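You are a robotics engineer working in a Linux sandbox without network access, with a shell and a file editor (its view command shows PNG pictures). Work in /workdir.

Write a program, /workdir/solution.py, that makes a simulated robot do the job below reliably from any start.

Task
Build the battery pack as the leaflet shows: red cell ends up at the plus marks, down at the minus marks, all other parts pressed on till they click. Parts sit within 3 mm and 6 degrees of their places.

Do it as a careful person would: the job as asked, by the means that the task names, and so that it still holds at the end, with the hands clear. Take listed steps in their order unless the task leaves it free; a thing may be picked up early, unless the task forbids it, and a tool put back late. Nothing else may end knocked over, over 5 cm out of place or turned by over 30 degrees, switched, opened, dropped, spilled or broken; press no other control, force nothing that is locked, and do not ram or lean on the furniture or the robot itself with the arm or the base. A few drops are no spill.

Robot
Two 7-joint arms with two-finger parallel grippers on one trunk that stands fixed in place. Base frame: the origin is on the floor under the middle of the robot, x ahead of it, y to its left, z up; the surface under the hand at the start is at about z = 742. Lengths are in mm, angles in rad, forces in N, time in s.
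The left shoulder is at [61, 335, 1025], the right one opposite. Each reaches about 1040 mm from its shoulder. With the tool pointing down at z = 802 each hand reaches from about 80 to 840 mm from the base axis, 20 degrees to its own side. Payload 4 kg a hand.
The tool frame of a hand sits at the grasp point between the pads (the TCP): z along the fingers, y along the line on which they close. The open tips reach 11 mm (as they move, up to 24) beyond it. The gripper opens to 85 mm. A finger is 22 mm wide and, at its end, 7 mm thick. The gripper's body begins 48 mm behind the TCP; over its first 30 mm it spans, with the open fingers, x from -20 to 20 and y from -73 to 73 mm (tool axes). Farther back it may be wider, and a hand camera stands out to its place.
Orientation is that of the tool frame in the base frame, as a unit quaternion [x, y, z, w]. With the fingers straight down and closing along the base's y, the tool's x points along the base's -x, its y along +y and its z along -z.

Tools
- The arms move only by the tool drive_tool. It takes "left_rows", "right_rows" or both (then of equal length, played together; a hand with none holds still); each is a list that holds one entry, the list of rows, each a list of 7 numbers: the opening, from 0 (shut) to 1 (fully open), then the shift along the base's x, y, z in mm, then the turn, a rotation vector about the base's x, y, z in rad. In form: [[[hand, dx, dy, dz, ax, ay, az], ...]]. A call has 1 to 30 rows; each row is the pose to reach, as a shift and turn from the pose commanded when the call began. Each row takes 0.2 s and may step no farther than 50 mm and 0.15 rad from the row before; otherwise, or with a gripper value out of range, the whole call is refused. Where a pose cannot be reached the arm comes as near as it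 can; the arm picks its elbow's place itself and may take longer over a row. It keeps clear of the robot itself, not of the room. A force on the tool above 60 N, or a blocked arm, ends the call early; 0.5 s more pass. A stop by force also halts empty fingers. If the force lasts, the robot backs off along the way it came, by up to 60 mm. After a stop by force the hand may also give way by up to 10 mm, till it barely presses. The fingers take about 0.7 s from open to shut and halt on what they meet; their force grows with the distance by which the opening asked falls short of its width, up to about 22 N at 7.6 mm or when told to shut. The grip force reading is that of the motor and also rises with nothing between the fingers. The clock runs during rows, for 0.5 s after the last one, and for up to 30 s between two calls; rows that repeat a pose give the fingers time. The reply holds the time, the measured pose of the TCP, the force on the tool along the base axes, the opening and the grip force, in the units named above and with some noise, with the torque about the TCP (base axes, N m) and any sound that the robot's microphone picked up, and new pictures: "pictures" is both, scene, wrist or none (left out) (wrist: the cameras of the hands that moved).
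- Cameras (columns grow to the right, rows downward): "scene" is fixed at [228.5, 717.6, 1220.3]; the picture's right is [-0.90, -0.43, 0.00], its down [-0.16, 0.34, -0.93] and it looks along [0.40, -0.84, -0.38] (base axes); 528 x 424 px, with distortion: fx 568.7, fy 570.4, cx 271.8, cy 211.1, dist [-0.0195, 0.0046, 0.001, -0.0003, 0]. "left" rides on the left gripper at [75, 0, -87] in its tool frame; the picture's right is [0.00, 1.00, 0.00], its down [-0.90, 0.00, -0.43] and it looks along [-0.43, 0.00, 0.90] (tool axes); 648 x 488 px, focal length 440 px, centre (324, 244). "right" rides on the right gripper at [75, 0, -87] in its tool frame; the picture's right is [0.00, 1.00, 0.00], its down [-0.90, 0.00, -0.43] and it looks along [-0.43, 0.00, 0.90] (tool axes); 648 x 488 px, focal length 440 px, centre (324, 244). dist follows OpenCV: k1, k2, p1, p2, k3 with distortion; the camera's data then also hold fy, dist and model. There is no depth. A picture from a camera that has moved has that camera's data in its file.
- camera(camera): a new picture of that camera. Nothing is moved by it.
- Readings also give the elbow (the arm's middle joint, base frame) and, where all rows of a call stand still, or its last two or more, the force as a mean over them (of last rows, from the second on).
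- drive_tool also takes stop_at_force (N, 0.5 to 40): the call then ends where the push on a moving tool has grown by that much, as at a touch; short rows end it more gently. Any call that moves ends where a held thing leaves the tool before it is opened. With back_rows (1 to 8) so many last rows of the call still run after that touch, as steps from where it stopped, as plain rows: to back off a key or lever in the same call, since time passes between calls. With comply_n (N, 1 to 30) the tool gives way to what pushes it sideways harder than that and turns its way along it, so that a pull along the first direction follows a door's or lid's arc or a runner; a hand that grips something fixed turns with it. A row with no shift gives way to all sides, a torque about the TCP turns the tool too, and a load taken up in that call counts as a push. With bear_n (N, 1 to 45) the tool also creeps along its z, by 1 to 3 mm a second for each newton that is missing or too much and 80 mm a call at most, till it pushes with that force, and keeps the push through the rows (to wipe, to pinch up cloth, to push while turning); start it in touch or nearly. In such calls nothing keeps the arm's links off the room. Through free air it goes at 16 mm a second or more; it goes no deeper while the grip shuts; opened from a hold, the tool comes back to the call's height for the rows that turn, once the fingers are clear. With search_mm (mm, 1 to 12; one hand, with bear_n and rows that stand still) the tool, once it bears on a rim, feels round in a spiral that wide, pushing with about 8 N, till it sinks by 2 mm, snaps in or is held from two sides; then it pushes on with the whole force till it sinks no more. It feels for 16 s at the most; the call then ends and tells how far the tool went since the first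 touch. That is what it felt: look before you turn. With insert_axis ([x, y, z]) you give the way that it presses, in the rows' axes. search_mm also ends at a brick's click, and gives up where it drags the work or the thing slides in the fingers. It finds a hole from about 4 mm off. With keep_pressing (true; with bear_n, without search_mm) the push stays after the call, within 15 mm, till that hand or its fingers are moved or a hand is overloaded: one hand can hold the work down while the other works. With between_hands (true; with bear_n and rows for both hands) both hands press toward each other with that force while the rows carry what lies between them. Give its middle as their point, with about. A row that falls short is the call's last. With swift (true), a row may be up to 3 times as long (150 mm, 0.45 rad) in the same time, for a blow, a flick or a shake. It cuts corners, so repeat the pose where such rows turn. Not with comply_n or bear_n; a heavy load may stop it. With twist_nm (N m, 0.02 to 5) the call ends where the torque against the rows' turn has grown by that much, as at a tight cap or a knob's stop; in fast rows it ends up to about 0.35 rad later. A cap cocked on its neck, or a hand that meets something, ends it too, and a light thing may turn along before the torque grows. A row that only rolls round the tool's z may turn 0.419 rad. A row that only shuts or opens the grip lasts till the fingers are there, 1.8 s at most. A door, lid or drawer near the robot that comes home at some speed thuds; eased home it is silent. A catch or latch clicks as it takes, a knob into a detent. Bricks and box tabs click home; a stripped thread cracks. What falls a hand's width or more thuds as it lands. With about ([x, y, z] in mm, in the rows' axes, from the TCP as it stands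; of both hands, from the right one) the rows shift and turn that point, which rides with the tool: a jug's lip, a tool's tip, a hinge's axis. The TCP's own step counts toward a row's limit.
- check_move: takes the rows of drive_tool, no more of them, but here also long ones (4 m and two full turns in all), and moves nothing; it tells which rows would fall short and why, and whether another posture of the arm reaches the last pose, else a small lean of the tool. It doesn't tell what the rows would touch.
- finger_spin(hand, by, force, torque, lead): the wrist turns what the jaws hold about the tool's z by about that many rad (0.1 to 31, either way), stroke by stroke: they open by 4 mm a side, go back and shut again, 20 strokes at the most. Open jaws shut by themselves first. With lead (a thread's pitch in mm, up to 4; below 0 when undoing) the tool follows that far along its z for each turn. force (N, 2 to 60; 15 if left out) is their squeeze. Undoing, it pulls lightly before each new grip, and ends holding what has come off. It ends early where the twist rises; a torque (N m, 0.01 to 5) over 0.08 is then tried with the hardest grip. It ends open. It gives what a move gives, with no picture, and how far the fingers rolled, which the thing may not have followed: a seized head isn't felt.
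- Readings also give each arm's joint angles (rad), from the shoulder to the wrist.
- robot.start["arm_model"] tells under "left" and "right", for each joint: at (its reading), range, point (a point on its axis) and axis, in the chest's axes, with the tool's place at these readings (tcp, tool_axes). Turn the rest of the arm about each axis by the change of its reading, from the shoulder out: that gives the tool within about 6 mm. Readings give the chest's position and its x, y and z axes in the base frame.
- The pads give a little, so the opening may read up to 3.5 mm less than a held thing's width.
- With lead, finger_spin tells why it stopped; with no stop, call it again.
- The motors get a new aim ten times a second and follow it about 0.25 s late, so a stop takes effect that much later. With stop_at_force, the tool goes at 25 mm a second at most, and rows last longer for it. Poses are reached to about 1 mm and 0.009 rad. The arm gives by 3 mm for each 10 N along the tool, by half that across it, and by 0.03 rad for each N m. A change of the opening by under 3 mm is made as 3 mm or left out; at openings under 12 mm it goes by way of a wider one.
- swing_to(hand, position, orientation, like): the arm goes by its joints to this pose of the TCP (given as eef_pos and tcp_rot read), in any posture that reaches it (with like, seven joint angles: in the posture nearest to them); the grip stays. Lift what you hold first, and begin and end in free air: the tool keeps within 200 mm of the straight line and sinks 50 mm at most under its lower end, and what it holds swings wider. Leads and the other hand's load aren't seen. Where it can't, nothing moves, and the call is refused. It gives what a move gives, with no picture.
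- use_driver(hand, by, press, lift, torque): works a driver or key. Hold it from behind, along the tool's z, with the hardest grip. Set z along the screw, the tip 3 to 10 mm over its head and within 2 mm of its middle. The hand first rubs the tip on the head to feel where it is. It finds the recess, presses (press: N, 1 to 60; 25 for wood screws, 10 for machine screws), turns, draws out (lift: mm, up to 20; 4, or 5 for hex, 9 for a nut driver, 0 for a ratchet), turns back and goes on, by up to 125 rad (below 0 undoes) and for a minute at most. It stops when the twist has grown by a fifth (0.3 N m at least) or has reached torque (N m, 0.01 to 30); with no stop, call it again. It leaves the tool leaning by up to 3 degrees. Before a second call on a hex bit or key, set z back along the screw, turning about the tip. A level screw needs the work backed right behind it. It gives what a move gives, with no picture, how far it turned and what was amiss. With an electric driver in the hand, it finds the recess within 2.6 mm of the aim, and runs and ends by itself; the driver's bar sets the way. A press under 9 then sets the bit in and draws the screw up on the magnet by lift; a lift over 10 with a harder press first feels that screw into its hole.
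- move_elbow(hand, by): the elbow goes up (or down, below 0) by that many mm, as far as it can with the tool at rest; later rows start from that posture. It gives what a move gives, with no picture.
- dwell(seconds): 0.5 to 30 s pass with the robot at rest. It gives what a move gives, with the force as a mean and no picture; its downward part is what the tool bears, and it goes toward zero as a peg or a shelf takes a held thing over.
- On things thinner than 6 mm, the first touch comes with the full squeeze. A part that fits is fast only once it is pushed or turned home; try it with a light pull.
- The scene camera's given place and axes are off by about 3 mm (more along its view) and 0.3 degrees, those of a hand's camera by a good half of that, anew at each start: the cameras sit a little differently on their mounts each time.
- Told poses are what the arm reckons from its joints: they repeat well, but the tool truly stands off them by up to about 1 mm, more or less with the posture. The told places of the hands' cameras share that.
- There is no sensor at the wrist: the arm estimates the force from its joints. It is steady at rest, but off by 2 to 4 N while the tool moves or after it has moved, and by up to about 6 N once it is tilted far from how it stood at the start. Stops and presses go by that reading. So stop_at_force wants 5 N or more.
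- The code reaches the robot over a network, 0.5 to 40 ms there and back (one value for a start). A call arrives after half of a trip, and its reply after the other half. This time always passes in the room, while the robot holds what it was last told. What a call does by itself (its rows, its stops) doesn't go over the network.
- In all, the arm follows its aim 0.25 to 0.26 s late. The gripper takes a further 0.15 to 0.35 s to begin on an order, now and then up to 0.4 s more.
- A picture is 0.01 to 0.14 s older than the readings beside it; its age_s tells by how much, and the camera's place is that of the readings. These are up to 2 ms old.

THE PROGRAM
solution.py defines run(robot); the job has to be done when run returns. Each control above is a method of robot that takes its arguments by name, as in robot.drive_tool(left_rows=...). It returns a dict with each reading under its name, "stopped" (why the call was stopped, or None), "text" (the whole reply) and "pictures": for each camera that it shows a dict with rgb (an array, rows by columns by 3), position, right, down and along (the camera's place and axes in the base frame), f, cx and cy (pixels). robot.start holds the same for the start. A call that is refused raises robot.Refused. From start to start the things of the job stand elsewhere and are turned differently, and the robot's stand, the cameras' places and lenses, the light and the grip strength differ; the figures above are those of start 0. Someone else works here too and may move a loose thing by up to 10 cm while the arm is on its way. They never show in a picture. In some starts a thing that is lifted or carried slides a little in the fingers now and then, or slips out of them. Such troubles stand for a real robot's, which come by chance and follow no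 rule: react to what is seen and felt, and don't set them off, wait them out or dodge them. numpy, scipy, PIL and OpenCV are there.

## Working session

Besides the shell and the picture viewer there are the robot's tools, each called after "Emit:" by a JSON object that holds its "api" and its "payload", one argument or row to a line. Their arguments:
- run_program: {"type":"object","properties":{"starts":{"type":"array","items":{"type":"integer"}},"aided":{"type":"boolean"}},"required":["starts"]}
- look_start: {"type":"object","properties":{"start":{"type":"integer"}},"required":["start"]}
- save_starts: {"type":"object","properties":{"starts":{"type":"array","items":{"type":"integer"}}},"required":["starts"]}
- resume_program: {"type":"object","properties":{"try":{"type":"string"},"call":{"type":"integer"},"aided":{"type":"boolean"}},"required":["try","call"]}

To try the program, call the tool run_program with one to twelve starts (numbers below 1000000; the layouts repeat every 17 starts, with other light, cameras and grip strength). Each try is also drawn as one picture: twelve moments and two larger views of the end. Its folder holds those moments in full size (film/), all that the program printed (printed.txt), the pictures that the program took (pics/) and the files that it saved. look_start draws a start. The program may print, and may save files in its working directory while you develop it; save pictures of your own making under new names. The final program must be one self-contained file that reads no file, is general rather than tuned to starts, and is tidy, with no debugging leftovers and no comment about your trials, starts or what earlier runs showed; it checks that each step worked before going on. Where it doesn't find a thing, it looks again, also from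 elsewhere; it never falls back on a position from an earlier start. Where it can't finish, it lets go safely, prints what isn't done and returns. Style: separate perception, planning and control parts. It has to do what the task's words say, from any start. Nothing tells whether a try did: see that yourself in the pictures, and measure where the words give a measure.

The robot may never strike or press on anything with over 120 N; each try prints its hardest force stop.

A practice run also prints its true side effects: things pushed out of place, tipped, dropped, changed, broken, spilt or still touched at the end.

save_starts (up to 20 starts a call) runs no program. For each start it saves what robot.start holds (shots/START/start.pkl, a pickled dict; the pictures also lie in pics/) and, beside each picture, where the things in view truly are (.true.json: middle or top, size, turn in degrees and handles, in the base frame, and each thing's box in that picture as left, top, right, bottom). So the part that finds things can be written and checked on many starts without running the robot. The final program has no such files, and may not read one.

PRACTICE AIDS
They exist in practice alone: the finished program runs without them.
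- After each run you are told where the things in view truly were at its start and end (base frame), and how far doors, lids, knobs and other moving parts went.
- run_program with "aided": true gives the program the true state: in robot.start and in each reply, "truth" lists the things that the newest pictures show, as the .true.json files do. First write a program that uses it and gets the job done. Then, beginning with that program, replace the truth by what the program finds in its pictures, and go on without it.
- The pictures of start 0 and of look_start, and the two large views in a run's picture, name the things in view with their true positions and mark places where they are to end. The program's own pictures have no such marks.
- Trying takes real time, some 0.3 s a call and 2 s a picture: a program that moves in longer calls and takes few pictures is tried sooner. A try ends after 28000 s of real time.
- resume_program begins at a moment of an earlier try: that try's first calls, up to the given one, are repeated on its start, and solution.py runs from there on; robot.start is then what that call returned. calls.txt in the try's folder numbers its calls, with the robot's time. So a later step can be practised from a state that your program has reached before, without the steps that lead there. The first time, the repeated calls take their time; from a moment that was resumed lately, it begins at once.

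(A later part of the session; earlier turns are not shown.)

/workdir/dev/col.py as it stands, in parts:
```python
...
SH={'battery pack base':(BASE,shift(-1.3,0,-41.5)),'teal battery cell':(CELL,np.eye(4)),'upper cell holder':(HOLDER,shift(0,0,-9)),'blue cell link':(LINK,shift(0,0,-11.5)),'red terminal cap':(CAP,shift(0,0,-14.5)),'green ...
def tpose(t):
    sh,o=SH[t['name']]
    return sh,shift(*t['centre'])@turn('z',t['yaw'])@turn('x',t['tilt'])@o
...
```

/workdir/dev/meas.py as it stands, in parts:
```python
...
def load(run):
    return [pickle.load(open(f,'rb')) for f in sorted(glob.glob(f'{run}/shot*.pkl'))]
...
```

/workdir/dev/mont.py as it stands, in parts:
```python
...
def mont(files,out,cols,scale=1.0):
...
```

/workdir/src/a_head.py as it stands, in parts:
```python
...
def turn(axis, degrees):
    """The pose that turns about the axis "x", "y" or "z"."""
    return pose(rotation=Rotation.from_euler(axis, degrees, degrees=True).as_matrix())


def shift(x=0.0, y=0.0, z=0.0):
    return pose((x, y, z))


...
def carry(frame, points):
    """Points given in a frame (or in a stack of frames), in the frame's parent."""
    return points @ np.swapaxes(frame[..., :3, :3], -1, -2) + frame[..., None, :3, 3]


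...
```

```bash
cd /workdir && cat src/b_shapes.py && cat src/c_vision.py
```

```text
# ======================================================================================
# The shapes of the things
# ======================================================================================

DARK, LIGHT, GREY, RED, ORANGE, TEAL, BLUE, BOARD, GOLD, MAT, WOOD, SKY, ANY = range(13)

SOCKET_X = 26.0 * np.arange(-3, 4)      # along the base, from its red post to its black one
FILM = 0.1                              # thickness given to a print


def patch(x0, x1, y0, y1, z, paint):
    return block(x0, x1, y0, y1, z, z + FILM, paint, is_print=True)


def spot(radius, z, paint, x=0.0, y=0.0):
    return drum(radius, z, z + FILM, paint, x, y, is_print=True)


def base_solids():
    solids = [block(-177, 179.5, -33.6, 33.6, 0, 4, DARK), block(-93.5, 93.5, -15.5, 15.5, 4, 20, DARK),
              block(-117, -95, -12, 12, 4, 66, RED), drum(3.7, 66, 83, RED, -106),
              block(95, 117, -12, 12, 4, 66, DARK), drum(5.2, 66, 83, DARK, 106),
              block(-165, -135, -5, 5, 4, 17, GREY),
              block(151, 165, -20, 4, 4, 17, LIGHT),
              block(151, 165, 6, 20, 4, 17, LIGHT)]
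    for index, x in enumerate(SOCKET_X):
        solids.append(spot(12.3, 20, ANY, x))
        for y in (-25, 25):
            if index % 2:
                solids.append(patch(x - 6.5, x + 6.5, y - 1.75, y + 1.75, 4, LIGHT))
            else:
                solids += [patch(x - 6.5, x + 6.5, y - 1.75, y + 1.75, 4, RED),
                           patch(x - 1.75, x + 1.75, y + 1.75, y + 6.5, 4, RED),
                           patch(x - 1.75, x + 1.75, y - 6.5, y - 1.75, 4, RED)]
    return solids


def holder_solids():
    arc = np.linspace(-math.pi / 2, math.pi / 2, 11)
    end = np.vstack([[(93.5, -15.5)], np.c_[105.5 + 15.5 * np.cos(arc), 15.5 * np.sin(arc)], [(93.5, 15.5)]])
    solids = [Solid(-end, 0, 18, RED), Solid(end, 0, 18, GREY), block(-93.5, 93.5, -15.5, 15.5, 0, 18, GREY)]
    for z in (-FILM, 18):
        solids += [spot(11.5, z, ANY, x) for x in SOCKET_X]
        solids += [spot(4.7, z, ANY, -106), spot(6.2, z, ANY, 106)]
    return solids


RACK_HOLES = [(x, -24.0) for x in (-60, -20, 20, 60)] + [(x, 24.0) for x in (-40, 0, 40)]

BASE = Shape(base_solids(), spacing=9.0)
HOLDER = Shape(holder_solids(), spacing=6.0)
CELL = Shape([drum(10.5, -35, 27, TEAL), drum(10.5, 27, 35, RED),
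              spot(5.0, 35, LIGHT), spot(9.0, -35 - FILM, LIGHT)], spacing=5.0)
LINK = Shape([block(-25, 25, -11.4, 11.4, 10, 23, BLUE), patch(-19, 19, -4.5, 4.5, 23, LIGHT),
              drum(10.7, 0, 10, ANY, -13), drum(10.7, 0, 10, ANY, 13)], spacing=3.5)
CAP = Shape([drum(12, 10, 23, RED), drum(5, 23, 29, GOLD), drum(10.7, 0, 10, ANY)], spacing=3.0)
MODULE = Shape([block(-15, 15, -25, 25, 10, 20, BOARD), block(-4, 4, -17, 1, 0, 10, LIGHT),
                block(-4, 4, 9, 17, 0, 10, LIGHT), patch(-7, 7, -22, -17, 20, LIGHT),
                patch(-5, 5, 7, 17, 20, DARK)], spacing=3.0)
FUSE = Shape([block(-14.5, 14.5, -4, 4, 10, 29, ORANGE), block(-15.5, 15.5, -5, 5, 29, 32, ORANGE),
              block(-3.5, 3.5, -1.5, 1.5, 0, 10, ORANGE), block(-12, -3.5, -1.5, 1.5, 0, 10, LIGHT),
              block(3.5, 12, -1.5, 1.5, 0, 10, LIGHT)], spacing=3.0)
RACK = Shape([block(-80, 80, -44, 44, 0, 4, LIGHT)]
             + [drum(14, 4, 20, LIGHT, x, y) for x, y in RACK_HOLES], spacing=9.0)
STAND = Shape([block(-24, 24, -51.5, 51.5, 0, 3, LIGHT), block(-7, 7, -3, 35, 3, 13, LIGHT),
               block(-15, 15, -42, -32, 3, 16, LIGHT)], spacing=6.0)


def tip_reach(width):
    """How far the fingertips stand beyond the TCP at an opening."""
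    return 10.8 + 0.92 * (math.sqrt(57.15 ** 2 - (width / 2 - 4.6) ** 2) - 42.8)


def bar(start, end, radius):
    """The outline of a straight bar between two points."""
    along = radius * unit(np.subtract(end, start))
    across = np.array([-along[1], along[0]])
    return [start - along - across, end + along - across, end + along + across, start - along + across]


def pad_solids(width):
    tip, bevel = tip_reach(width), 3.0
    outline = [(-11, tip - 38), (11, tip - 38), (11, tip - bevel), (11 - bevel, tip),
               (bevel - 11, tip), (-11, tip - bevel)]
    pad = Solid(outline, -width / 2 - 6.6, -width / 2, ANY).placed(turn("x", 90))
    return [pad, pad.placed(turn("z", 180))]


def gripper_shape(width):
    """The hand in its tool frame, with its linkage, body and cameras."""
    tip, half = tip_reach(width), width / 2
    sideways = pose(rotation=np.array([[0.0, 0, 1], [1, 0, 0], [0, 1, 0]]))
    knuckle, crank = np.array([half + 26, tip - 52]), np.array([62.5, -67 - 0.33 * width])
    finger = [block(-7.5, 7.5, half + 6.6, half + 13.5, tip - 42, tip - 6.5, ANY),
              block(-13.5, 13.5, half + 1, half + 14, tip - 52, tip - 39, ANY),
              Solid(bar(knuckle, crank, 6.5), -13.5, 13.5, ANY).placed(sideways),
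              Solid(bar(np.array([half + 10, tip - 46]), knuckle, 6), -13.5, 13.5, ANY).placed(sideways),
              Solid(bar(np.array([half + 3, tip - 58]), np.array([13.0, -86]), 6.5), -19, 19, ANY).placed(sideways)]
    body = [Solid([(-42, -95), (42, -95), (42, -78), (16, -48), (-16, -48), (-42, -78)], -19, 19, ANY).placed(sideways),
            drum(40, -250, -88, ANY), block(-56, -32, -18, 18, -130, -86, ANY),
            block(38, 95, -18, 18, -120, -86, ANY), block(30, 88, -46, 46, -175, -120, ANY)]
    return Shape(pad_solids(width) + finger + [s.placed(turn("z", 180)) for s in finger] + body)


# ======================================================================================
# Perception: pictures, and fitting a shape to them
# ======================================================================================

MAT_TINT = np.array([0.645, 1.0, 0.825])
PAINT_WEIGHT = {DARK: 0.25, LIGHT: 0.6, GREY: 0.5, RED: 1.5, MAT: 0.15, ANY: 0.0}
SIGHT_LINES = unit(np.array([(x, y, z) for x in range(-2, 3) for y in range(-2, 3)
                             for z in range(-2, 3) if max(abs(x), abs(y), abs(z)) == 2], float))


def ramp(values, zero, one):
    return np.clip((values - zero) / (one - zero), 0, 1)


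def band(values, low_zero, low_one, high_one, high_zero):
    return ramp(values, low_zero, low_one) * ramp(values, high_zero, high_one)


def white_balance(rgb, gains):
    """Gains that give the green mat its own tint; the old ones where too little of it shows."""
    pixels = rgb[::4, ::4].reshape(1, -1, 3)
    hue, saturation, value = cv2.cvtColor(pixels * gains, cv2.COLOR_RGB2HSV)[0].T
    mat = (abs(hue - 149) < 19) & (abs(saturation - 0.35) < 0.1) & (abs(value - 0.58) < 0.33)
    if mat.mean() < 0.08:
        return gains
    tint = np.median(pixels[0, mat] / pixels[0, mat, 1:2], axis=0)
    return (MAT_TINT / tint).astype(np.float32)


def paint_maps(rgb):
    """How well each pixel fits each paint, from 0 to 1."""
    hue, saturation, value = cv2.split(cv2.cvtColor(rgb, cv2.COLOR_RGB2HSV))
    hue = (hue + 30) % 360 - 30
    saturation = saturation * value / np.maximum(value, 0.2)
    neutral = ramp(saturation, 0.27, 0.17)
    maps = np.zeros(hue.shape + (ANY + 1,), np.float32)
    maps[..., DARK] = neutral * ramp(value, 0.62, 0.42)
    maps[..., LIGHT] = neutral * ramp(value, 0.32, 0.55)
    maps[..., GREY] = neutral * ramp(value, 0.18, 0.32)
    maps[..., RED] = band(hue, -25, -12, 12, 21) * ramp(saturation, 0.25, 0.42)
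    maps[..., ORANGE] = band(hue, 16, 24, 42, 50) * ramp(saturation, 0.48, 0.58)
    maps[..., GOLD] = band(hue, 18, 28, 58, 70) * ramp(saturation, 0.2, 0.4)
    maps[..., TEAL] = band(hue, 158, 166, 193, 201) * ramp(saturation, 0.32, 0.44)
    maps[..., BLUE] = band(hue, 200, 210, 235, 245) * ramp(saturation, 0.38, 0.47)
    maps[..., BOARD] = (band(hue, 85, 105, 140, 146) * ramp(saturation, 0.12, 0.25)
                        + band(hue, 140, 146, 150, 157) * ramp(saturation, 0.46, 0.54))
    maps[..., MAT] = band(hue, 138, 145, 157, 163) * band(saturation, 0.22, 0.28, 0.44, 0.5)
    maps[..., WOOD] = band(hue, 20, 27, 50, 62) * band(saturation, 0.22, 0.29, 0.5, 0.58)
    maps[..., SKY] = band(hue, 190, 198, 214, 220) * band(saturation, 0.2, 0.26, 0.4, 0.46)
    return maps


class View:
    """One picture of a hand camera, with what is known about that hand."""

    def __init__(self, picture, camera, tool, width, gains):
        rgb = picture["rgb"].astype(np.float32) / 255
        self.gains = white_balance(rgb, gains)
        self.rgb = cv2.GaussianBlur(rgb * self.gains, (0, 0), 0.6)
        self.maps = paint_maps(self.rgb)
        self.size = np.array(rgb.shape[1::-1])
        self.focal, self.centre = picture["f"], np.array([picture["cx"], picture["cy"]]) - 0.5
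        self.eye, self.axes = camera[:3, 3], camera[:3, :3]
        self.tool, self.width = tool, width
        self.hidden = self.cover(gripper_shape(width), tool, grow=3)

    def project(self, points):
        local = (points - self.eye) @ self.axes
        depth = np.maximum(local[..., 2], 1e-3)
        return self.centre + self.focal * local[..., :2] / depth[..., None], depth

    def rays(self, pixels):
        return unit(np.c_[(pixels - self.centre) / self.focal, np.ones(len(pixels))]) @ self.axes.T

    def on_level(self, pixels, height):
        """Where the pixels' rays meet a level plane."""
        rays = self.rays(pixels)
        return self.eye + rays * ((height - self.eye[2]) / np.minimum(rays[:, 2], -1e-3))[:, None]

    def inside(self, pixels, border=1):
        return ((pixels > border) & (pixels < self.size - 1 - border)).all(axis=-1)

    def cover(self, shape, frame, grow=0):
        """The mask of the pixels that a thing fills."""
        mask = np.zeros(self.maps.shape[:2], np.uint8)
        for solid in shape.solids:
            pixels, depth = self.project(carry(frame, solid.corners))
            if not solid.is_print and (depth > 20).sum() > len(depth) / 2:
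                hull = cv2.convexHull(np.clip(pixels[depth > 5], -9000, 9000).round().astype(np.int32))
                cv2.fillConvexPoly(mask, hull, 1)
        return cv2.dilate(mask, np.ones((2 * grow + 1,) * 2, np.uint8)) > 0

    def sample(self, image, pixels):
        pixels = pixels.astype(np.float32)
        return cv2.remap(image, pixels[..., 0], pixels[..., 1], cv2.INTER_LINEAR,
                         borderMode=cv2.BORDER_REPLICATE)

    def fit_of(self, pixels, paints):
        columns, rows = np.moveaxis(np.clip(pixels + 0.5, 0, self.size - 1).astype(np.int32), -1, 0)
        return self.maps[rows, columns, paints], rows, columns


def exposure(shape):
    """For each sight line: which skin points the shape itself does not hide."""
    if not hasattr(shape, "exposed"):
        points = shape.skin[0]
        shape.exposed = np.zeros((len(SIGHT_LINES), len(points)), bool)
        for index, line in enumerate(SIGHT_LINES):
            eye = shape.centre + 10 * shape.radius * line
            distance = np.linalg.norm(points - eye, axis=1)
            shape.exposed[index] = shape.cast(eye, unit(points - eye))[0] > distance - 1.0
    return shape.exposed


def paint_score(shape, poses, views, masks, count=None):
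    """For each pose: the skin area seen in its own paint less that seen in another,
    and the area seen at all. Masked pixels count for nothing."""
    points, normals, areas, paints = shape.skin
    weights = areas * np.array([PAINT_WEIGHT.get(p, 1.0) for p in paints])
    chosen = np.flatnonzero(weights)
    if count and count < len(chosen):
        marks = (np.arange(count) + 0.5) / count * weights.sum()
        chosen = np.searchsorted(np.cumsum(weights), marks)
        weights = np.full(len(weights), weights.sum() / count)
    points, normals, weights, paints = points[chosen], normals[chosen], weights[chosen], paints[chosen]
    exposed = exposure(shape)[:, chosen]
    score, seen = np.zeros(len(poses)), np.zeros(len(poses))
    middles = carry(poses, shape.centre[None])[:, 0]
    for view, mask in zip(views, masks):
        pixels, depth = view.project(middles)
        near = np.flatnonzero(view.inside(pixels, -view.focal * shape.radius / depth[:, None]) & (depth > 20))
        for some in np.array_split(near, len(near) * len(points) // 200000 + 1):
            eyes = np.einsum("nij,ni->nj", poses[some, :3, :3], view.eye - poses[some, :3, 3])
            lines = unit(eyes - shape.centre)
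            pixels, _ = view.project(carry(poses[some], points))
            fit, rows, columns = view.fit_of(pixels, paints)
            area = (np.maximum(lines @ normals.T, 0) * weights * view.inside(pixels) * ~mask[rows, columns]
                    * exposed[(lines @ SIGHT_LINES.T).argmax(axis=1)])
            score[some] += (area * (2 * fit - 1)).sum(axis=1)
            seen[some] += area.sum(axis=1)
    return score, seen


def improve(shape, frame, views, masks, spread, axes=np.eye(3), rounds=7, tries=90):
    """Raises the paint score by a random search that narrows as it goes."""
    random = np.random.default_rng(0)
    middle, spread = np.zeros(6), np.array(spread, float)
    for _ in range(rounds):
        twists = middle + spread * random.standard_normal((tries, 6))
        twists[0] = middle
        score, _ = paint_score(shape, nudged(frame, twists, shape.centre, axes), views, masks, 300)
        best = twists[np.argsort(-score)[:tries // 7]]
        spread = 0.35 * spread + 0.65 * np.sqrt(((best - middle) ** 2).mean(axis=0))
        middle = best.mean(axis=0)
    return nudged(frame, middle, shape.centre, axes)


def first_met(view, pixels, things):
    """Distance to and paint of the first solid along the pixels' rays (-1 where there is none)."""
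    rays = view.rays(pixels)
    depth, paint = np.full(len(rays), np.inf), np.full(len(rays), -1)
    for shape, frame in things:
        distance, index = shape.cast((view.eye - frame[:3, 3]) @ frame[:3, :3], rays @ frame[:3, :3])
        nearer = distance < depth
        depth[nearer], paint[nearer] = distance[nearer], shape.paints[index[nearer]]
    return depth, paint


def outline(shape, frame, view, others, spacing):
    """Points on the shape's visible paint borders: their places on the shape,
    their outward normals in the picture, and the paints inside and outside."""
    eye = (view.eye - frame[:3, 3]) @ frame[:3, :3]
    front = shape.normals @ eye > shape.offsets
    edges = shape.edges[front[shape.edges[:, 2]] != front[shape.edges[:, 3]]]
    pixels, depth = view.project(carry(frame, shape.corners))
    edges = edges[(depth[edges[:, 0]] > 25) & (depth[edges[:, 1]] > 25)]
    spans = pixels[edges[:, 1]] - pixels[edges[:, 0]]
    lengths = np.linalg.norm(spans, axis=1)
    marks = np.arange(spacing / 2, lengths.sum(), spacing)
    which = np.searchsorted(np.cumsum(lengths), marks)
    share = ((np.cumsum(lengths)[which] - marks) / lengths[which])[:, None]
    points = share * shape.corners[edges[which, 0]] + (1 - share) * shape.corners[edges[which, 1]]
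    normals = unit(spans[which] @ [[0, 1], [-1, 0]])
    pixels, _ = view.project(carry(frame, points))
    middles, _ = view.project(carry(frame, shape.middles[edges[which, 4]]))
    normals *= np.sign(((pixels - middles) * normals).sum(axis=1))[:, None]
    shown = view.inside(pixels, 4)
    points, normals, pixels, own = (a[shown] for a in (points, normals, pixels, shape.paints[edges[which, 4]]))
    things = [(shape, frame), *others]
    distance = np.linalg.norm(points - eye, axis=1)
    depth, _ = first_met(view, pixels, things)
    _, inner = first_met(view, pixels - 1.5 * normals, things)
    beyond, outer = first_met(view, pixels + 1.5 * normals, things)
    keep = (depth > distance - 1.0) & (inner == own) & (outer != own) & (beyond > distance - 4.0)
    return points[keep], normals[keep], own[keep], np.where(outer[keep] < 0, ANY, outer[keep])


def find_borders(view, pixels, normals, inner, outer, reach):
    """How far along each normal the paint border really lies, and how sure that is."""
    steps = np.arange(-reach - 3, reach + 4)
    lines = pixels[:, None] + steps[:, None] * normals[:, None]
    colours = view.sample(view.rgb, lines)
    change = view.fit_of(lines, inner[:, None])[0] - view.fit_of(lines, outer[:, None])[0]
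    fall = (change[:, :-6] + change[:, 1:-5] - change[:, 5:-1] - change[:, 6:]) / 2
    fall = np.clip(fall, 0, 1) + np.where((inner == ANY) & np.isin(outer, (ANY, DARK, GREY)), 0.4, 0.05)[:, None]
    slope = np.linalg.norm(colours[:, 4:-2] - colours[:, 2:-4], axis=-1)
    best = (fall * np.sqrt(slope) * np.exp(-0.5 * (steps[3:-3] / reach) ** 2)).argmax(axis=1)
    rows = np.arange(len(best))
    local = colours[rows[:, None], best[:, None] + np.arange(7)]
    contrast = local[:, 5] - local[:, 1]
    rise = np.maximum((np.diff(local, axis=1) * contrast[:, None]).sum(axis=-1), 0) ** 2 + 1e-12
    fine = (rise * np.arange(-2.5, 3)).sum(axis=1) / rise.sum(axis=1)
    sure = np.minimum(2 * fall[rows, best], 1) * ramp(np.linalg.norm(contrast, axis=1), 0.02, 0.1)
    return steps[3:-3][best] + fine, sure


def fit_edges(shape, frame, views, doubt, others=(), axes=np.eye(3), reaches=(8, 5, 3, 2), held=False):
    """Fits the shape's paint borders to the pictures. `doubt` tells how far the given pose may be
    off. Returns the pose, the share of the borders found in place, and their length in pixels."""
    start, doubt = frame, np.asarray(doubt, float)
    twist, found, length = np.zeros(6), 0.0, 0
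    for reach in reaches:
        matches = []
        for view in views:
            spacing = np.clip(shape.radius * view.focal / np.linalg.norm(
                carry(frame, shape.centre[None])[0] - view.eye) / 30, 2.0, 5.0)
            hand = [] if held is None else [(gripper_shape(view.width), view.tool)]
            points, normals, inner, outer = outline(shape, frame, view, [*others, *hand], spacing)
            pixels, _ = view.project(carry(frame, points))
            keep = np.ones(len(points), bool)
            if held is False:
                keep = ~view.hidden[tuple(pixels.round().astype(int).T[::-1])]
            if keep.sum() >= 4:
                offset, sure = find_borders(view, pixels[keep], normals[keep], inner[keep], outer[keep], reach)
                matches.append((view, points[keep], normals[keep],
                                pixels[keep] + offset[:, None] * normals[keep], sure, spacing))
        if not matches:
            return start, 0.0, 0
        sure = np.concatenate([m[4] for m in matches])
        for scale in (reach / 2, reach / 3, reach / 4):
            probes = nudged(start, twist + np.vstack([np.zeros(6), 1e-3 * np.diag(doubt)]), shape.centre, axes)
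            misses = np.hstack([((view.project(carry(probes, points))[0] - seen) * normals).sum(axis=-1)
                                for view, points, normals, seen, _, _ in matches])
            slopes = (misses[1:] - misses[0]) / 1e-3
            weight = 0.5 * sure / (1 + (misses[0] / scale) ** 2) ** 2
            step = np.linalg.solve(slopes * weight @ slopes.T + np.eye(6),
                                   -slopes * weight @ misses[0] - twist / doubt)
            twist = twist + step * doubt
        frame = nudged(start, twist, shape.centre, axes)
        found = float(np.mean(sure * (abs(misses[0] + step @ slopes) < 1.3)))
        length = sum(len(m[1]) * m[5] for m in matches)
    return frame, found, length
```

```bash
cd /workdir && cat dev/xlib.py dev/meas.py dev/ov.py dev/col.py dev/f1.py dev/mont.py
```

```text
import numpy as np, math, pickle, time
from scipy.spatial.transform import Rotation as Rot
def down(yaw=0.0, pitch=0.0, roll=0.0):
    """yaw deg about base z; pitch>0 tips the fingers forward"""
    R0=np.diag([-1.,1,-1])
    return Rot.from_euler('z',yaw,degrees=True).as_matrix()@Rot.from_euler('x',roll,degrees=True).as_matrix()@Rot.from_euler('y',-pitch,degrees=True).as_matrix()@R0
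class X:
    def __init__(s,robot):
        s.r=robot; s.last=robot.start; s.grip={'left':1.0,'right':1.0}; s.n=0; s.log=[]
        s.state=dict(robot.start)
    def pose(s,h):
        return np.array(s.state[h+'_eef_pos'],float), Rot.from_quat(s.state[h+'_tcp_rot']).as_matrix()
    def upd(s,r):
        s.last=r; s.state.update(r); return r
    def move(s,h,p=None,R=None,g=None,step=45,astep=0.14,hold=0,pictures=None,verbose=False,**kw):
        p0,R0=s.pose(h)
        d=np.zeros(3) if p is None else np.array(p,float)-p0
        rv=np.zeros(3) if R is None else Rot.from_matrix(R@R0.T).as_rotvec()
        return s.rel(h,d,rv,g,step,astep,hold,pictures,verbose,**kw)
    def rel(s,h,d=(0,0,0),rv=(0,0,0),g=None,step=45,astep=0.14,hold=0,pictures=None,verbose=False,**kw):
        d=np.array(d,float); rv=np.array(rv,float)
        if g is not None: s.grip[h]=g
        n=max(1,math.ceil(np.linalg.norm(d)/step),math.ceil(np.linalg.norm(rv)/astep))
        rows=[[s.grip[h],*map(float,d*k/n),*map(float,rv*k/n)] for k in range(1,n+1)]
        rows+= [rows[-1]]*hold
        if pictures: kw['pictures']=pictures
        r=s.upd(s.r.drive_tool(**{h+'_rows':[rows]},**kw))
        if verbose or r['stopped']: print('--',h,d.round(1),rv.round(3),kw,'\n',r['text'])
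        return r
    def shot(s,h,tag=''):
        r=s.r.camera(camera=h)
        pic=r['pictures'][h]
        s.n+=1
        pickle.dump({'pic':pic,'tag':tag,'hand':h,'truth':r.get('truth'),'state':{k:v for k,v in s.state.items() if k not in('pictures','arm_model')}},open(f'shot{s.n:03d}.pkl','wb'))
        return r
    def campos(s,h,target,R,dist):
        al=R@np.array([-0.431,0,0.9023])
        return np.array(target)-al*dist-R@np.array([75,0,-87.])
class Kin:
    def __init__(s,start,h):
        m=start['arm_model'][h]; s.q0=np.array(m['at']); s.pt=np.array(m['point'])+start['chest position']; s.ax=np.array(m['axis']); s.ax/=np.linalg.norm(s.ax,axis=1)[:,None]
        s.tcp=np.array(m['tcp'])+start['chest position']; s.R=np.array(m['tool_axes']).T; s.lim=np.array(m['range'])
    def fk(s,q):
        R=np.eye(3); t=np.zeros(3); P=[];A=[]
        for i in range(7):
            P.append(R@s.pt[i]+t); A.append(R@s.ax[i])
            Q=Rot.from_rotvec(s.ax[i]*(q[i]-s.q0[i])).as_matrix()
            t=t+R@(s.pt[i]-Q@s.pt[i]); R=R@Q
        return R@s.tcp+t,R@s.R,np.array(P),np.array(A)
    def ik(s,q,p,R,n=60,pull=None):
        q=np.array(q,float)
        for _ in range(n):
            pp,RR,P,A=s.fk(q)
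            e=np.r_[(p-pp)/1000,Rot.from_matrix(R@RR.T).as_rotvec()]
            J=np.c_[np.cross(A,pp-P)/1000,A].T
            Ji=J.T@np.linalg.inv(J@J.T+1e-5*np.eye(6))
            dq=Ji@e
            if pull is not None: dq+=(np.eye(7)-Ji@J)@pull(q)
            q+=dq*min(1,0.2/max(1e-9,abs(dq).max()))
        return q
import pickle,glob,numpy as np,cv2
from scipy.spatial.transform import Rotation as Rot
def load(run):
    return [pickle.load(open(f,'rb')) for f in sorted(glob.glob(f'{run}/shot*.pkl'))]
def camRT(pic,off=np.zeros(6)):
    R=np.array([pic['right'],pic['down'],pic['along']]).T
    U,_,V=np.linalg.svd(R); R=U@V
    return R@Rot.from_rotvec(off[3:]).as_matrix(), np.array(pic['position'])+R@off[:3]
def proj(pic,P,off=np.zeros(6),c=0.0,fs=1.0):
    R,t=camRT(pic,off); q=(np.asarray(P)-t)@R
    return np.stack([pic['cx']+c+fs*pic['f']*q[...,0]/q[...,2],pic['cy']+c+fs*pic['f']*q[...,1]/q[...,2]],-1)
def ortho(pic,origin,ax,ay,xr,yr,s,off=np.zeros(6),grid=10):
    xs=np.arange(xr[0],xr[1],1/s); ys=np.arange(yr[1],yr[0],-1/s)
    P=np.array(origin)+xs[None,:,None]*np.array(ax)+ys[:,None,None]*np.array(ay)
    uv=proj(pic,P,off).astype(np.float32)
    im=cv2.remap(np.ascontiguousarray(pic['rgb'][...,::-1]),uv[...,0],uv[...,1],cv2.INTER_CUBIC)
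    if grid:
        o=im.copy()
        for x in range(int(np.ceil(xr[0]/grid))*grid,int(xr[1]),grid):
            u=int(round((x-xr[0])*s)); cv2.line(o,(u,0),(u,im.shape[0]),(0,255,255),1); cv2.putText(im,str(x),(u+2,11),0,0.38,(255,0,255),1)
        for y in range(int(np.ceil(yr[0]/grid))*grid,int(yr[1]),grid):
            v=int(round((yr[1]-y)*s)); cv2.line(o,(0,v),(im.shape[1],v),(0,255,255),1); cv2.putText(im,str(y),(2,v-2),0,0.38,(255,0,255),1)
        im=cv2.addWeighted(im,0.75,o,0.25,0)
    return im
import sys; sys.path.insert(0,'/workdir/dev')
from meas import *
from mont import mont
import json,os
def build(files):
    g={}
    exec(compile(''.join(open('/workdir/src/'+f).read() for f in files),'built','exec'),g)
    return g
def wire(pic,items,box,s,off=np.zeros(6)):
    x0,y0,x1,y1=box
    im=cv2.resize(np.ascontiguousarray(pic['rgb'][y0:y1,x0:x1,::-1]),None,fx=s,fy=s,interpolation=cv2.INTER_CUBIC)
    R,eye=camRT(pic,off)
    for sh,T in items:
        e=(eye-T[:3,3])@T[:3,:3]
        front=sh.normals@e>sh.offsets
        for a,b,f1,f2,k in sh.edges:
            if not(front[f1] or front[f2]): continue
            if front[f1] and front[f2] and sh.normals[f1]@sh.normals[f2]>0.8: continue
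            n=max(2,int(np.linalg.norm(sh.corners[a]-sh.corners[b])/0.8))
            P=np.linspace(sh.corners[a],sh.corners[b],n)
            d=np.linalg.norm(P-e,axis=1); dep,_=sh.cast(e,(P-e)/d[:,None]); P=P[dep>d-0.5]
            for u,v in (proj(pic,P@T[:3,:3].T+T[:3,3],off)+0.5-[x0,y0])*s-0.5:
                if 0<=u<im.shape[1]-1 and 0<=v<im.shape[0]-1: im[int(round(v)),int(round(u))]=(255,0,255); im[int(round(v)),int(round(u))+1 if u+2<im.shape[1] else 0]=(0,255,255)
    return im
def around(pic,P,off,w,h):
    u,v=proj(pic,P,off); x0=int(np.clip(u-w/2,0,648-w)); y0=int(np.clip(v-h/2,0,488-h)); return x0,y0,x0+w,y0+h
from ov import *
globals().update(build(['a_head.py','b_shapes.py']))
SH={'battery pack base':(BASE,shift(-1.3,0,-41.5)),'teal battery cell':(CELL,np.eye(4)),'upper cell holder':(HOLDER,shift(0,0,-9)),'blue cell link':(LINK,shift(0,0,-11.5)),'red terminal cap':(CAP,shift(0,0,-14.5)),'green protection module':(MODULE,shift(0,0,-10)),'orange blade fuse':(FUSE,shift(0,0,-16)),'cell rack':(RACK,shift(0,0,-10))}
def tpose(t):
    sh,o=SH[t['name']]
    return sh,shift(*t['centre'])@turn('z',t['yaw'])@turn('x',t['tilt'])@o
def labels(pic,things):
    R,eye=camRT(pic); v,u=np.mgrid[:488:1,:648:1]
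    rays=unit(np.c_[(u.ravel()-324)/pic['f'],(v.ravel()-244)/pic['f'],np.ones(u.size)])@R.T
    dep=np.full(len(rays),np.inf); lab=np.full(len(rays),-1)
    for t in things:
        if t['name'] not in SH: continue
        sh,T=tpose(t)
        d,i=sh.cast((eye-T[:3,3])@T[:3,:3],rays@T[:3,:3]); m=d<dep; dep[m]=d[m]; lab[m]=sh.paints[i[m]]
    g=eye+rays*((741-eye[2])/rays[:,2])[:,None]
    return lab.reshape(488,648),g.reshape(488,648,3)
if __name__=='__main__':
    data=[]
    for s in range(17):
        st=pickle.load(open(f'shots/{s}/start.pkl','rb'))
        th={}
        for c in ('scene','left','right'):
            for t in json.load(open(f'shots/{s}/pics/000_{c}.true.json'))['things']: th[(t['name'],tuple(t['centre']))]=t
        for c in ('left','right'):
            pic=st['pictures'][c]; lab,g=labels(pic,th.values())
            rgb=cv2.GaussianBlur(pic['rgb'],(0,0),0.7)
            hsv=cv2.cvtColor(rgb.astype(np.float32)/255,cv2.COLOR_RGB2HSV)
            near=cv2.dilate((lab>=0).astype(np.uint8),np.ones((7,7)))>0
            H,Sa,V=hsv.transpose(2,0,1)
            lab[~near&(H>130)&(H<178)&(Sa>0.2)&(V>0.15)]=MAT; lab[~near&(H>15)&(H<55)&(Sa>0.25)&(g[...,0]<450)]=WOOD; lab[~near&(H>195)&(H<225)&(Sa>0.2)&(g[...,1]>230)]=SKY
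            lab[300:,:190]=-1; lab[300:,465:]=-1
            mat=np.median(rgb[lab==MAT],0); wood=np.median(rgb[lab==WOOD],0) if (lab==WOOD).any() else mat*0
            print(s,c,'mat',mat,(mat/mat[1]).round(2),'wood',wood,(wood/max(1,wood[1])).round(2))
            for k in range(12):
                m=cv2.erode((lab==k).astype(np.uint8),np.ones((5,5) if k!=LIGHT else (5,5)))>0
                px=rgb[m]
                if len(px): data.append((s,c,k,px[np.random.permutation(len(px))[:400]],mat))
    pickle.dump(data,open('dev/col.pkl','wb'))
from ov import *
globals().update(build(['a_head.py','b_shapes.py','c_vision.py']))
def mkview(pic,st,h,off=np.zeros(6)):
    R,e=camRT(pic,off)
    v=View(pic,pose(e,R),pose(st[h+'_eef_pos'],Rot.from_quat(st[h+'_tcp_rot']).as_matrix()),st[h+'_width'],np.ones(3,np.float32)); v.pic=pic
    return v
def wirev(v,items,P,w,h,s):
    pic=dict(v.pic if hasattr(v,'pic') else {'rgb':(v.rgb*255).clip(0,255).astype(np.uint8)}); pic.update(position=v.eye,right=v.axes[:,0],down=v.axes[:,1],along=v.axes[:,2],cx=v.centre[0],cy=v.centre[1],f=v.focal)
    return wire(pic,items,around(pic,P,np.zeros(6),w,h),s)
if __name__=='__main__':
    ims=[]; out={'left':[],'right':[]}
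    for k in range(17):
        st=pickle.load(open(f'shots/{k}/start.pkl','rb'))
        for h in HANDS:
            v=mkview(st['pictures'][h],st,h)
            pads=Shape(pad_solids(v.width))
            T,found,n=fit_edges(pads,v.tool,[v],[3,3,3,.003,.003,.003],others=(),axes=v.tool[:3,:3],reaches=(14,8,4,2),held=None)
            cam=pose(v.eye,v.axes)
            a=(inverse(v.tool)@T)[:3,3]; b=(inverse(T)@cam)[:3,3]; out[h].append(np.r_[a,b])
            if k<5: print(k,h,a.round(2),b.round(2),round(found,2),n)
            if k<2: ims.append(wirev(v,[(gripper_shape(v.width),T)],carry(T,np.array([[0,-48,0.]]))[0],220,200,3))
    for h in HANDS: print(h,np.mean(out[h],0).round(2),np.std(out[h],0).round(2))
    mont(ims,'dev/m1.png',2)
import sys,cv2,numpy as np
def mont(files,out,cols,scale=1.0):
    ims=[cv2.imread(f) if isinstance(f,str) else f for f in files]
    h=max(i.shape[0] for i in ims); w=max(i.shape[1] for i in ims)
    rows=(len(ims)+cols-1)//cols
    M=np.zeros((rows*h,cols*w,3),np.uint8)
    for k,i in enumerate(ims):
        M[k//cols*h:k//cols*h+i.shape[0],k%cols*w:k%cols*w+i.shape[1]]=i
    if scale!=1: M=cv2.resize(M,None,fx=scale,fy=scale,interpolation=cv2.INTER_AREA if scale<1 else cv2.INTER_CUBIC)
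    cv2.imwrite(out,M)
if __name__=='__main__':
    mont(sys.argv[4:],sys.argv[1],int(sys.argv[2]),float(sys.argv[3]))
```

```bash
cd /workdir && cat solution.py && cat dev/tab.py && ls runs runs/004_start0 | head -80 && python dev/tab.py | head -60
```

```text
import sys; sys.path.insert(0,'/workdir/dev')
from xlib import *
def run(robot):
    x=X(robot); h='right'
    x.move('left',[400,400,1050],down(30))
    x.move(h,[500,-150,900],down(-90))
    def show(tag,p,R):
        pp,RR=x.pose(h); print(tag,(pp-p).round(2),Rot.from_matrix(RR@R.T).as_rotvec().round(4),x.state[h+'_contact_force'],x.state['time_s'])
    for p in ([550,-100,880],[450,-200,880]):
        p=np.array(p,float); R=down(-90)
        x.move(h,p,R); show('arrive',p,R)
        for k in range(3): x.rel(h); show('still',p,R)
        for k in range(4): x.move(h,p,R); show('corr',p,R)
        for k in range(6): x.rel(h,[0.3,0,0]); show('+0.3x',p,R)
        x.move(h,p,R); show('corr',p,R)
        for k in range(4): p=p+[0,0,-10]; x.rel(h,[0,0,-10],step=4,stop_at_force=8); show('down10',p,R)
        x.upd(robot.dwell(seconds=2)); show('dwell',p,R)
        x.upd(robot.dwell(seconds=2)); show('dwell',p,R)
import json,pickle,numpy as np
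for s in range(17):
    st=pickle.load(open(f'shots/{s}/start.pkl','rb'))
    seen={}
    for c in ['scene','left','right']:
        for t in json.load(open(f'shots/{s}/pics/000_{c}.true.json'))['things']:
            seen[(t['name'],tuple(t['centre']))]=t
    print('==',s,'L',st['left_eef_pos'],'R',st['right_eef_pos'],'cam',st['pictures']['scene']['position'],st['pictures']['scene']['f'],st['pictures']['left']['f'],st['pictures']['right']['f'], st['pictures']['left'].get('dist'), st['chest position'])
    for k in sorted(seen):
        t=seen[k]; print('   ',t['name'],t['centre'],t['yaw'],t['tilt'],t['foot_top_z'], {kk:v for kk,v in t.items() if kk not in('name','centre','size','yaw','tilt','foot_top_z','box')} or '')
runs:
002_start1
003_start0
004_start0
005_start0
006_start0
007_start0
008_start0

runs/004_start0:
calls.txt
film
film.png
pics
printed.txt
shot001.pkl
shot002.pkl
shot003.pkl
shot004.pkl
shot005.pkl
shot006.pkl
shot007.pkl
shot008.pkl
shot009.pkl
shot010.pkl
shot011.pkl
shot012.pkl
shot013.pkl
shot014.pkl
shot015.pkl
shot016.pkl
shot017.pkl
shot018.pkl
shot019.pkl
shot020.pkl
shot021.pkl
shot022.pkl
shot023.pkl
solution.py
== 0 L [535.0, 93.7, 1001.4] R [463.0, -284.1, 1017.9] cam [ 228.5  717.6 1220.3] 568.7 439.8 439.8 None [0.1, -0.0, 1024.7]
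    battery pack base [569.0, -111.0, 783.0] -89.0 0 [742.0, 825.0] 
    blue cell link [382.0, -297.0, 751.0] 46.0 0 [740.0, 763.0] 
    blue cell link [490.0, -195.0, 753.0] 97.0 0 [742.0, 765.0] 
    blue cell link [718.0, -418.0, 753.0] 19.0 0 [742.0, 765.0] 
    cell rack [573.0, 191.0, 752.0] 0.0 0 [742.0, 762.0] 
    green protection module [408.0, -89.0, 750.0] 169.0 0 [740.0, 760.0] 
    orange blade fuse [617.0, -342.0, 747.0] -160.0 88 [741.0, 753.0] 
    red terminal cap [688.0, -322.0, 756.0] 62.0 0 [742.0, 771.0] 
    teal battery cell [371.0, 68.0, 775.0] 99.0 0 [740.0, 810.0] 
    teal battery cell [494.0, 126.0, 777.0] 106.0 0 [742.0, 812.0] 
    teal battery cell [533.0, 215.0, 781.0] -90.0 180 [746.0, 816.0] 
    teal battery cell [573.0, 215.0, 781.0] -90.0 180 [746.0, 816.0] 
    teal battery cell [593.0, 167.0, 781.0] -90.0 180 [746.0, 816.0] 
    teal battery cell [633.0, 167.0, 781.0] -90.0 0 [746.0, 816.0] 
    teal battery cell [716.0, 278.0, 777.0] -76.0 0 [742.0, 812.0] 
    upper cell holder [688.0, 10.0, 751.0] -89.0 0 [742.0, 760.0] 
== 1 L [442.3, 125.1, 1085.5] R [482.2, -319.3, 1097.1] cam [ 316.7  -88.2 1740.6] 493.2 439.8 439.8 None [0.2, -0.1, 1024.9]
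    battery pack base [568.0, -72.0, 783.0] -90.0 0 [742.0, 825.0] 
    blue cell link [406.0, -258.0, 751.0] 19.0 0 [740.0, 763.0] 
    blue cell link [552.0, -294.0, 753.0] -115.0 0 [742.0, 765.0] 
    blue cell link [751.0, -302.0, 753.0] 168.0 0 [742.0, 765.0] 
    cell rack [573.0, 191.0, 752.0] 0.0 0 [742.0, 762.0] 
    green protection module [659.0, -96.0, 752.0] -107.0 0 [742.0, 762.0] 
    orange blade fuse [425.0, -311.0, 745.0] -27.0 88 [739.0, 751.0] 
    red terminal cap [651.0, -341.0, 756.0] 25.0 0 [742.0, 771.0] 
    teal battery cell [497.0, 135.0, 777.0] 168.0 0 [742.0, 812.0] 
    teal battery cell [533.0, 215.0, 781.0] -90.0 180 [746.0, 816.0] 
    teal battery cell [553.0, 167.0, 781.0] -90.0 0 [746.0, 816.0] 
    teal battery cell [573.0, 215.0, 781.0] -90.0 180 [746.0, 816.0] 
    teal battery cell [593.0, 167.0, 781.0] -90.0 180 [746.0, 816.0] 
    teal battery cell [640.0, 115.0, 777.0] 52.0 0 [742.0, 812.0] 
    teal battery cell [773.0, 255.0, 777.0] 160.0 0 [742.0, 812.0] 
    upper cell holder [434.0, -77.0, 749.0] -86.0 0 [740.0, 758.0] 
== 2 L [453.4, 76.2, 1065.1] R [436.8, -323.6, 1080.1] cam [ 315.9  -74.1 1783.4] 425.1 439.8 439.8 None [-0.2, -0.2, 1024.8]
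    battery pack base [672.0, -180.0, 783.0] -90.0 0 [742.0, 825.0] 
    blue cell link [449.0, -233.0, 751.0] 109.0 0 [740.0, 763.0] 
    blue cell link [509.0, -109.0, 751.0] -17.0 0 [740.0, 763.0] 
    blue cell link [590.0, -354.0, 753.0] 135.0 0 [742.0, 765.0] 
    cell rack [667.0, 102.0, 752.0] 2.0 0 [742.0, 762.0] 
    green protection module [698.0, -442.0, 752.0] 123.0 0 [742.0, 762.0] 
    orange blade fuse [617.0, -443.0, 747.0] -55.0 88 [741.0, 753.0] 
    red terminal cap [595.0, -138.0, 756.0] -54.0 0 [742.0, 771.0] 
    teal battery cell [587.0, -87.0, 777.0] 118.0 0 [742.0, 812.0] 
    teal battery cell [626.0, 125.0, 781.0] -88.0 180 [746.0, 816.0] 
    teal battery cell [648.0, 78.0, 781.0] -88.0 0 [746.0, 816.0] 
    teal battery cell [666.0, 126.0, 781.0] -88.0 180 [746.0, 816.0] 
    teal battery cell [687.0, 79.0, 781.0] -88.0 180 [746.0, 816.0] 
    teal battery cell [757.0, 35.0, 777.0] -149.0 0 [742.0, 812.0] 
    teal battery cell [802.0, 103.0, 777.0] -14.0 0 [742.0, 812.0] 
    upper cell holder [773.0, -130.0, 751.0] -81.0 0 [742.0, 760.0] 
== 3 L [488.3, 238.4, 1067.9] R [432.8, -157.2, 1054.0] cam [  62.   412.2 1627.4] 568.7 439.8 439.8 None [0.0, 0.1, 1024.9]
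    battery pack base [561.0, -113.0, 783.0] -95.0 0 [742.0, 825.0] 
    blue cell link [387.0, -30.0, 751.0] -56.0 0 [740.0, 763.0] 
    blue cell link [568.0, -378.0, 753.0] -2.0 0 [742.0, 765.0] 
    blue cell link [810.0, -367.0, 753.0] 85.0 0 [742.0, 765.0] 
    green protection module [411.0, -344.0, 750.0] 149.0 0 [740.0, 760.0] 
    orange blade fuse [362.0, -207.0, 745.0] -23.0 88 [739.0, 751.0] 
    red terminal cap [477.0, -162.0, 756.0] 128.0 0 [742.0, 771.0] 
    teal battery cell [551.0, 240.0, 781.0] -94.0 180 [746.0, 816.0] Traceback (most recent call last):
  File "/workdir/dev/tab.py", line 10, in <module>
    t=seen[k]; print('   ',t['name'],t['centre'],t['yaw'],t['tilt'],t['foot_top_z'], {kk:v for kk,v in t.items() if kk not in('name','centre','size','yaw','tilt','foot_top_z','box')} or '')
               ~~~~~^^^^^^^^^^^^^^^^^^^^^^^^^^^^^^^^^^^^^^^^^^^^^^^^^^^^^^^^^^^^^^^^^^^^^^^^^^^^^^^^^^^^^^^^^^^^^^^^^^^^^^^^^^^^^^^^^^^^^^^^^^^^^^^^^^^^^^^^^^^^^^^^^^^^^^^^^^^^^^^^^^^^^^^^^
BrokenPipeError: [Errno 32] Broken pipe
```

View /workdir/start0/pics/000_scene.png

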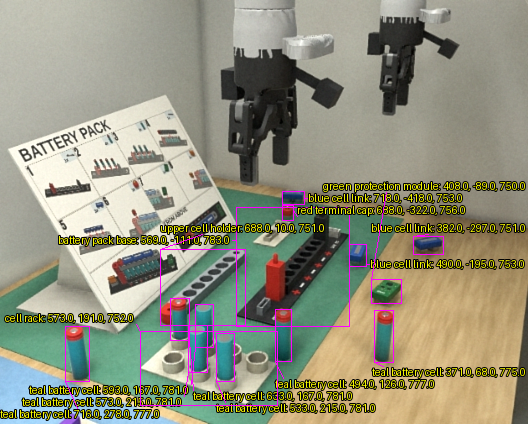

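```bash
cd /workdir && cat > dev/map.py <<'EOF'
from col import *
ims=[]
COL={'battery pack base':(60,60,60),'teal battery cell':(160,160,0),'upper cell holder':(150,150,150),'blue cell link':(255,80,0),'red terminal cap':(0,0,255),'green protection module':(0,160,0),'orange blade fuse':(0,140,255),'cell rack':(200,200,200)}
names=set()
for s in range(17):
    th={}
    for c in ('scene','left','right'):
        for t in json.load(open(f'shots/{s}/pics/000_{c}.true.json'))['things']: th[(t['name'],tuple(t['centre']))]=t
    im=np.full((320,420,3),255,np.uint8)
    def px(P): return np.c_[(400-P[:,1])*0.42,(1000-P[:,0])*0.42].round().astype(np.int32)
    for sy in (335,-335):
        cv2.circle(im,tuple(map(int,px(np.array([[61.,sy]]))[0])),int(735*.42),(200,200,255),1)
    for t in sorted(th.values(),key=lambda t:t['name']=='teal battery cell'):
        names.add(t['name'])
        if t['name'] in SH:
            sh,T=tpose(t); c=COL[t['name']]
            if t['name']=='teal battery cell' and t['tilt']<20: c=(200,0,200)
            cv2.fillConvexPoly(im,cv2.convexHull(px(carry(T,sh.corners))),c)
            if t['name']=='battery pack base': cv2.circle(im,tuple(map(int,px(carry(T,np.array([[-106.,0,0]])))[0])),4,(0,0,255),-1)
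            if t['name']=='upper cell holder': cv2.circle(im,tuple(map(int,px(carry(T,np.array([[-106.,0,0]])))[0])),4,(0,0,255),-1)
        else:
            T=shift(*t['centre'])@turn('z',t['yaw']); a,b=t['size'][0]/2,t['size'][1]/2
            cv2.polylines(im,[px(carry(T,np.array([[a,b,0],[a,-b,0],[-a,-b,0],[-a,b,0]])))],True,(0,0,0))
    cv2.putText(im,str(s),(5,20),0,0.7,(0,0,0),2); cv2.rectangle(im,(0,0),(419,319),(0,0,0),1)
    ims.append(im)
print(names)
mont(ims,'dev/m1.png',4)
EOF
cd /workdir && PYTHONPATH=dev python dev/map.py
```

```text
Traceback (most recent call last):
  File "/workdir/dev/map.py", line 1, in <module>
    from col import *
  File "/workdir/dev/col.py", line 1, in <module>
    from ov import *
  File "/workdir/dev/ov.py", line 2, in <module>
    from meas import *
  File "/workdir/dev/meas.py", line 1, in <module>
    import pickle,glob,numpy as np,cv2
ModuleNotFoundError: No module named 'cv2'
```

View /workdir/dev/m1.png

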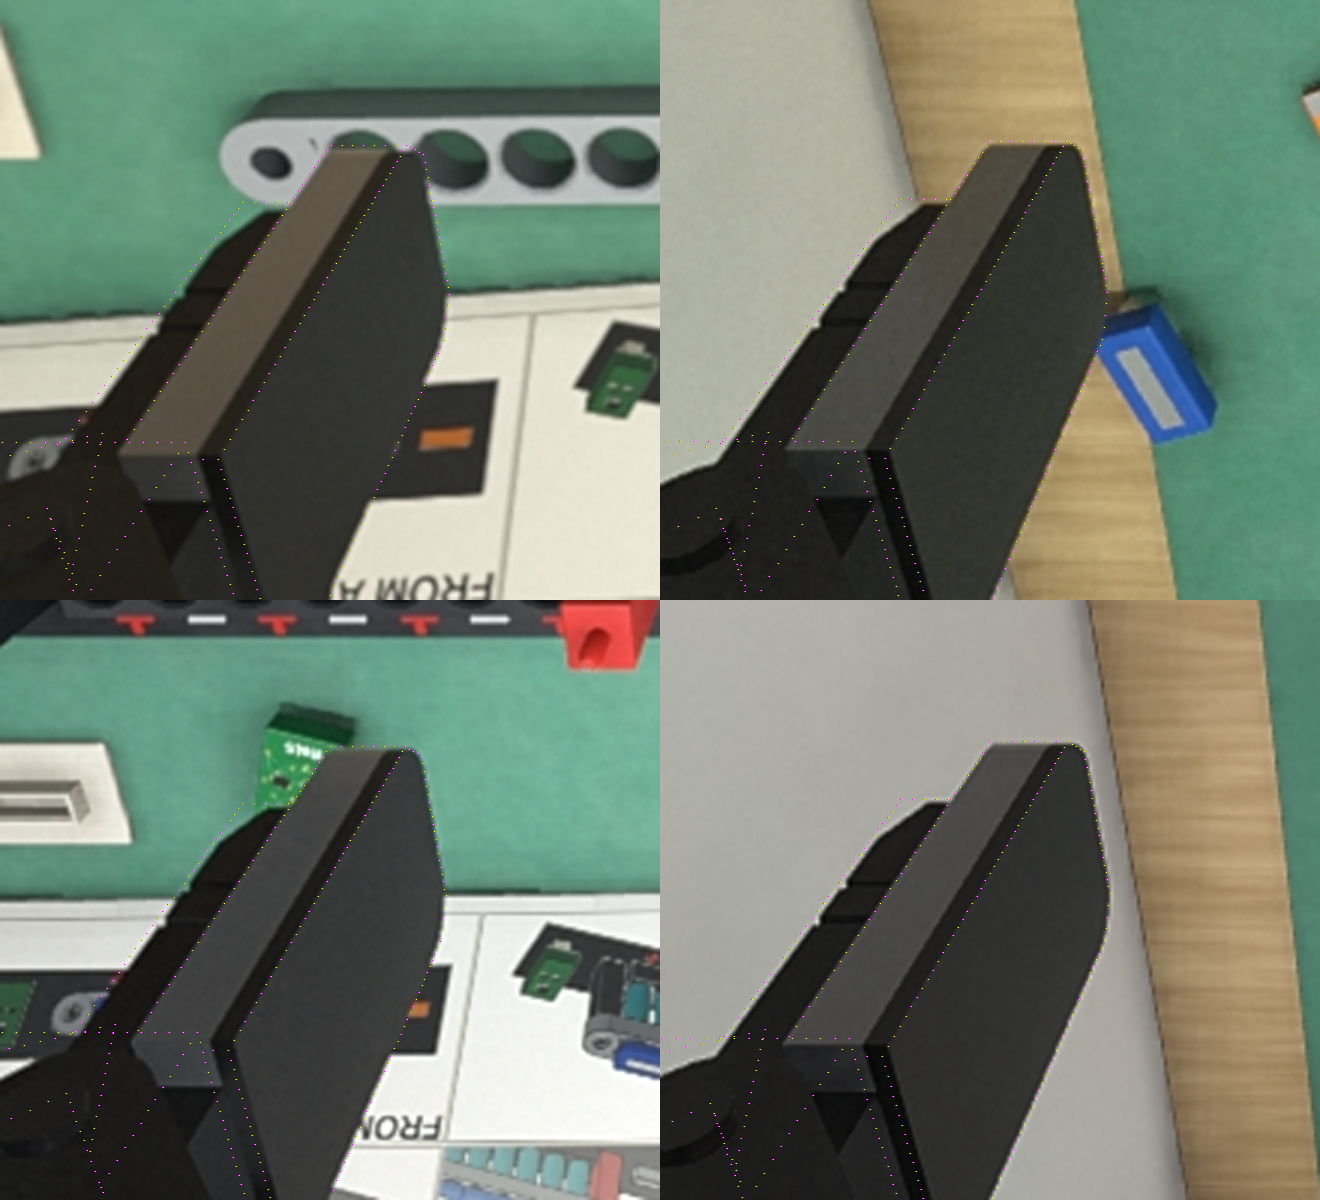

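```bash
cd /workdir && python dev/map.py
```

```text
{'white spacer bar', 'bus tap base', 'teal battery cell', 'orange blade fuse', 'blue cell link', 'upper cell holder', 'fuse stand', 'cell rack', 'battery pack base', 'green protection module', 'red terminal cap'}
```

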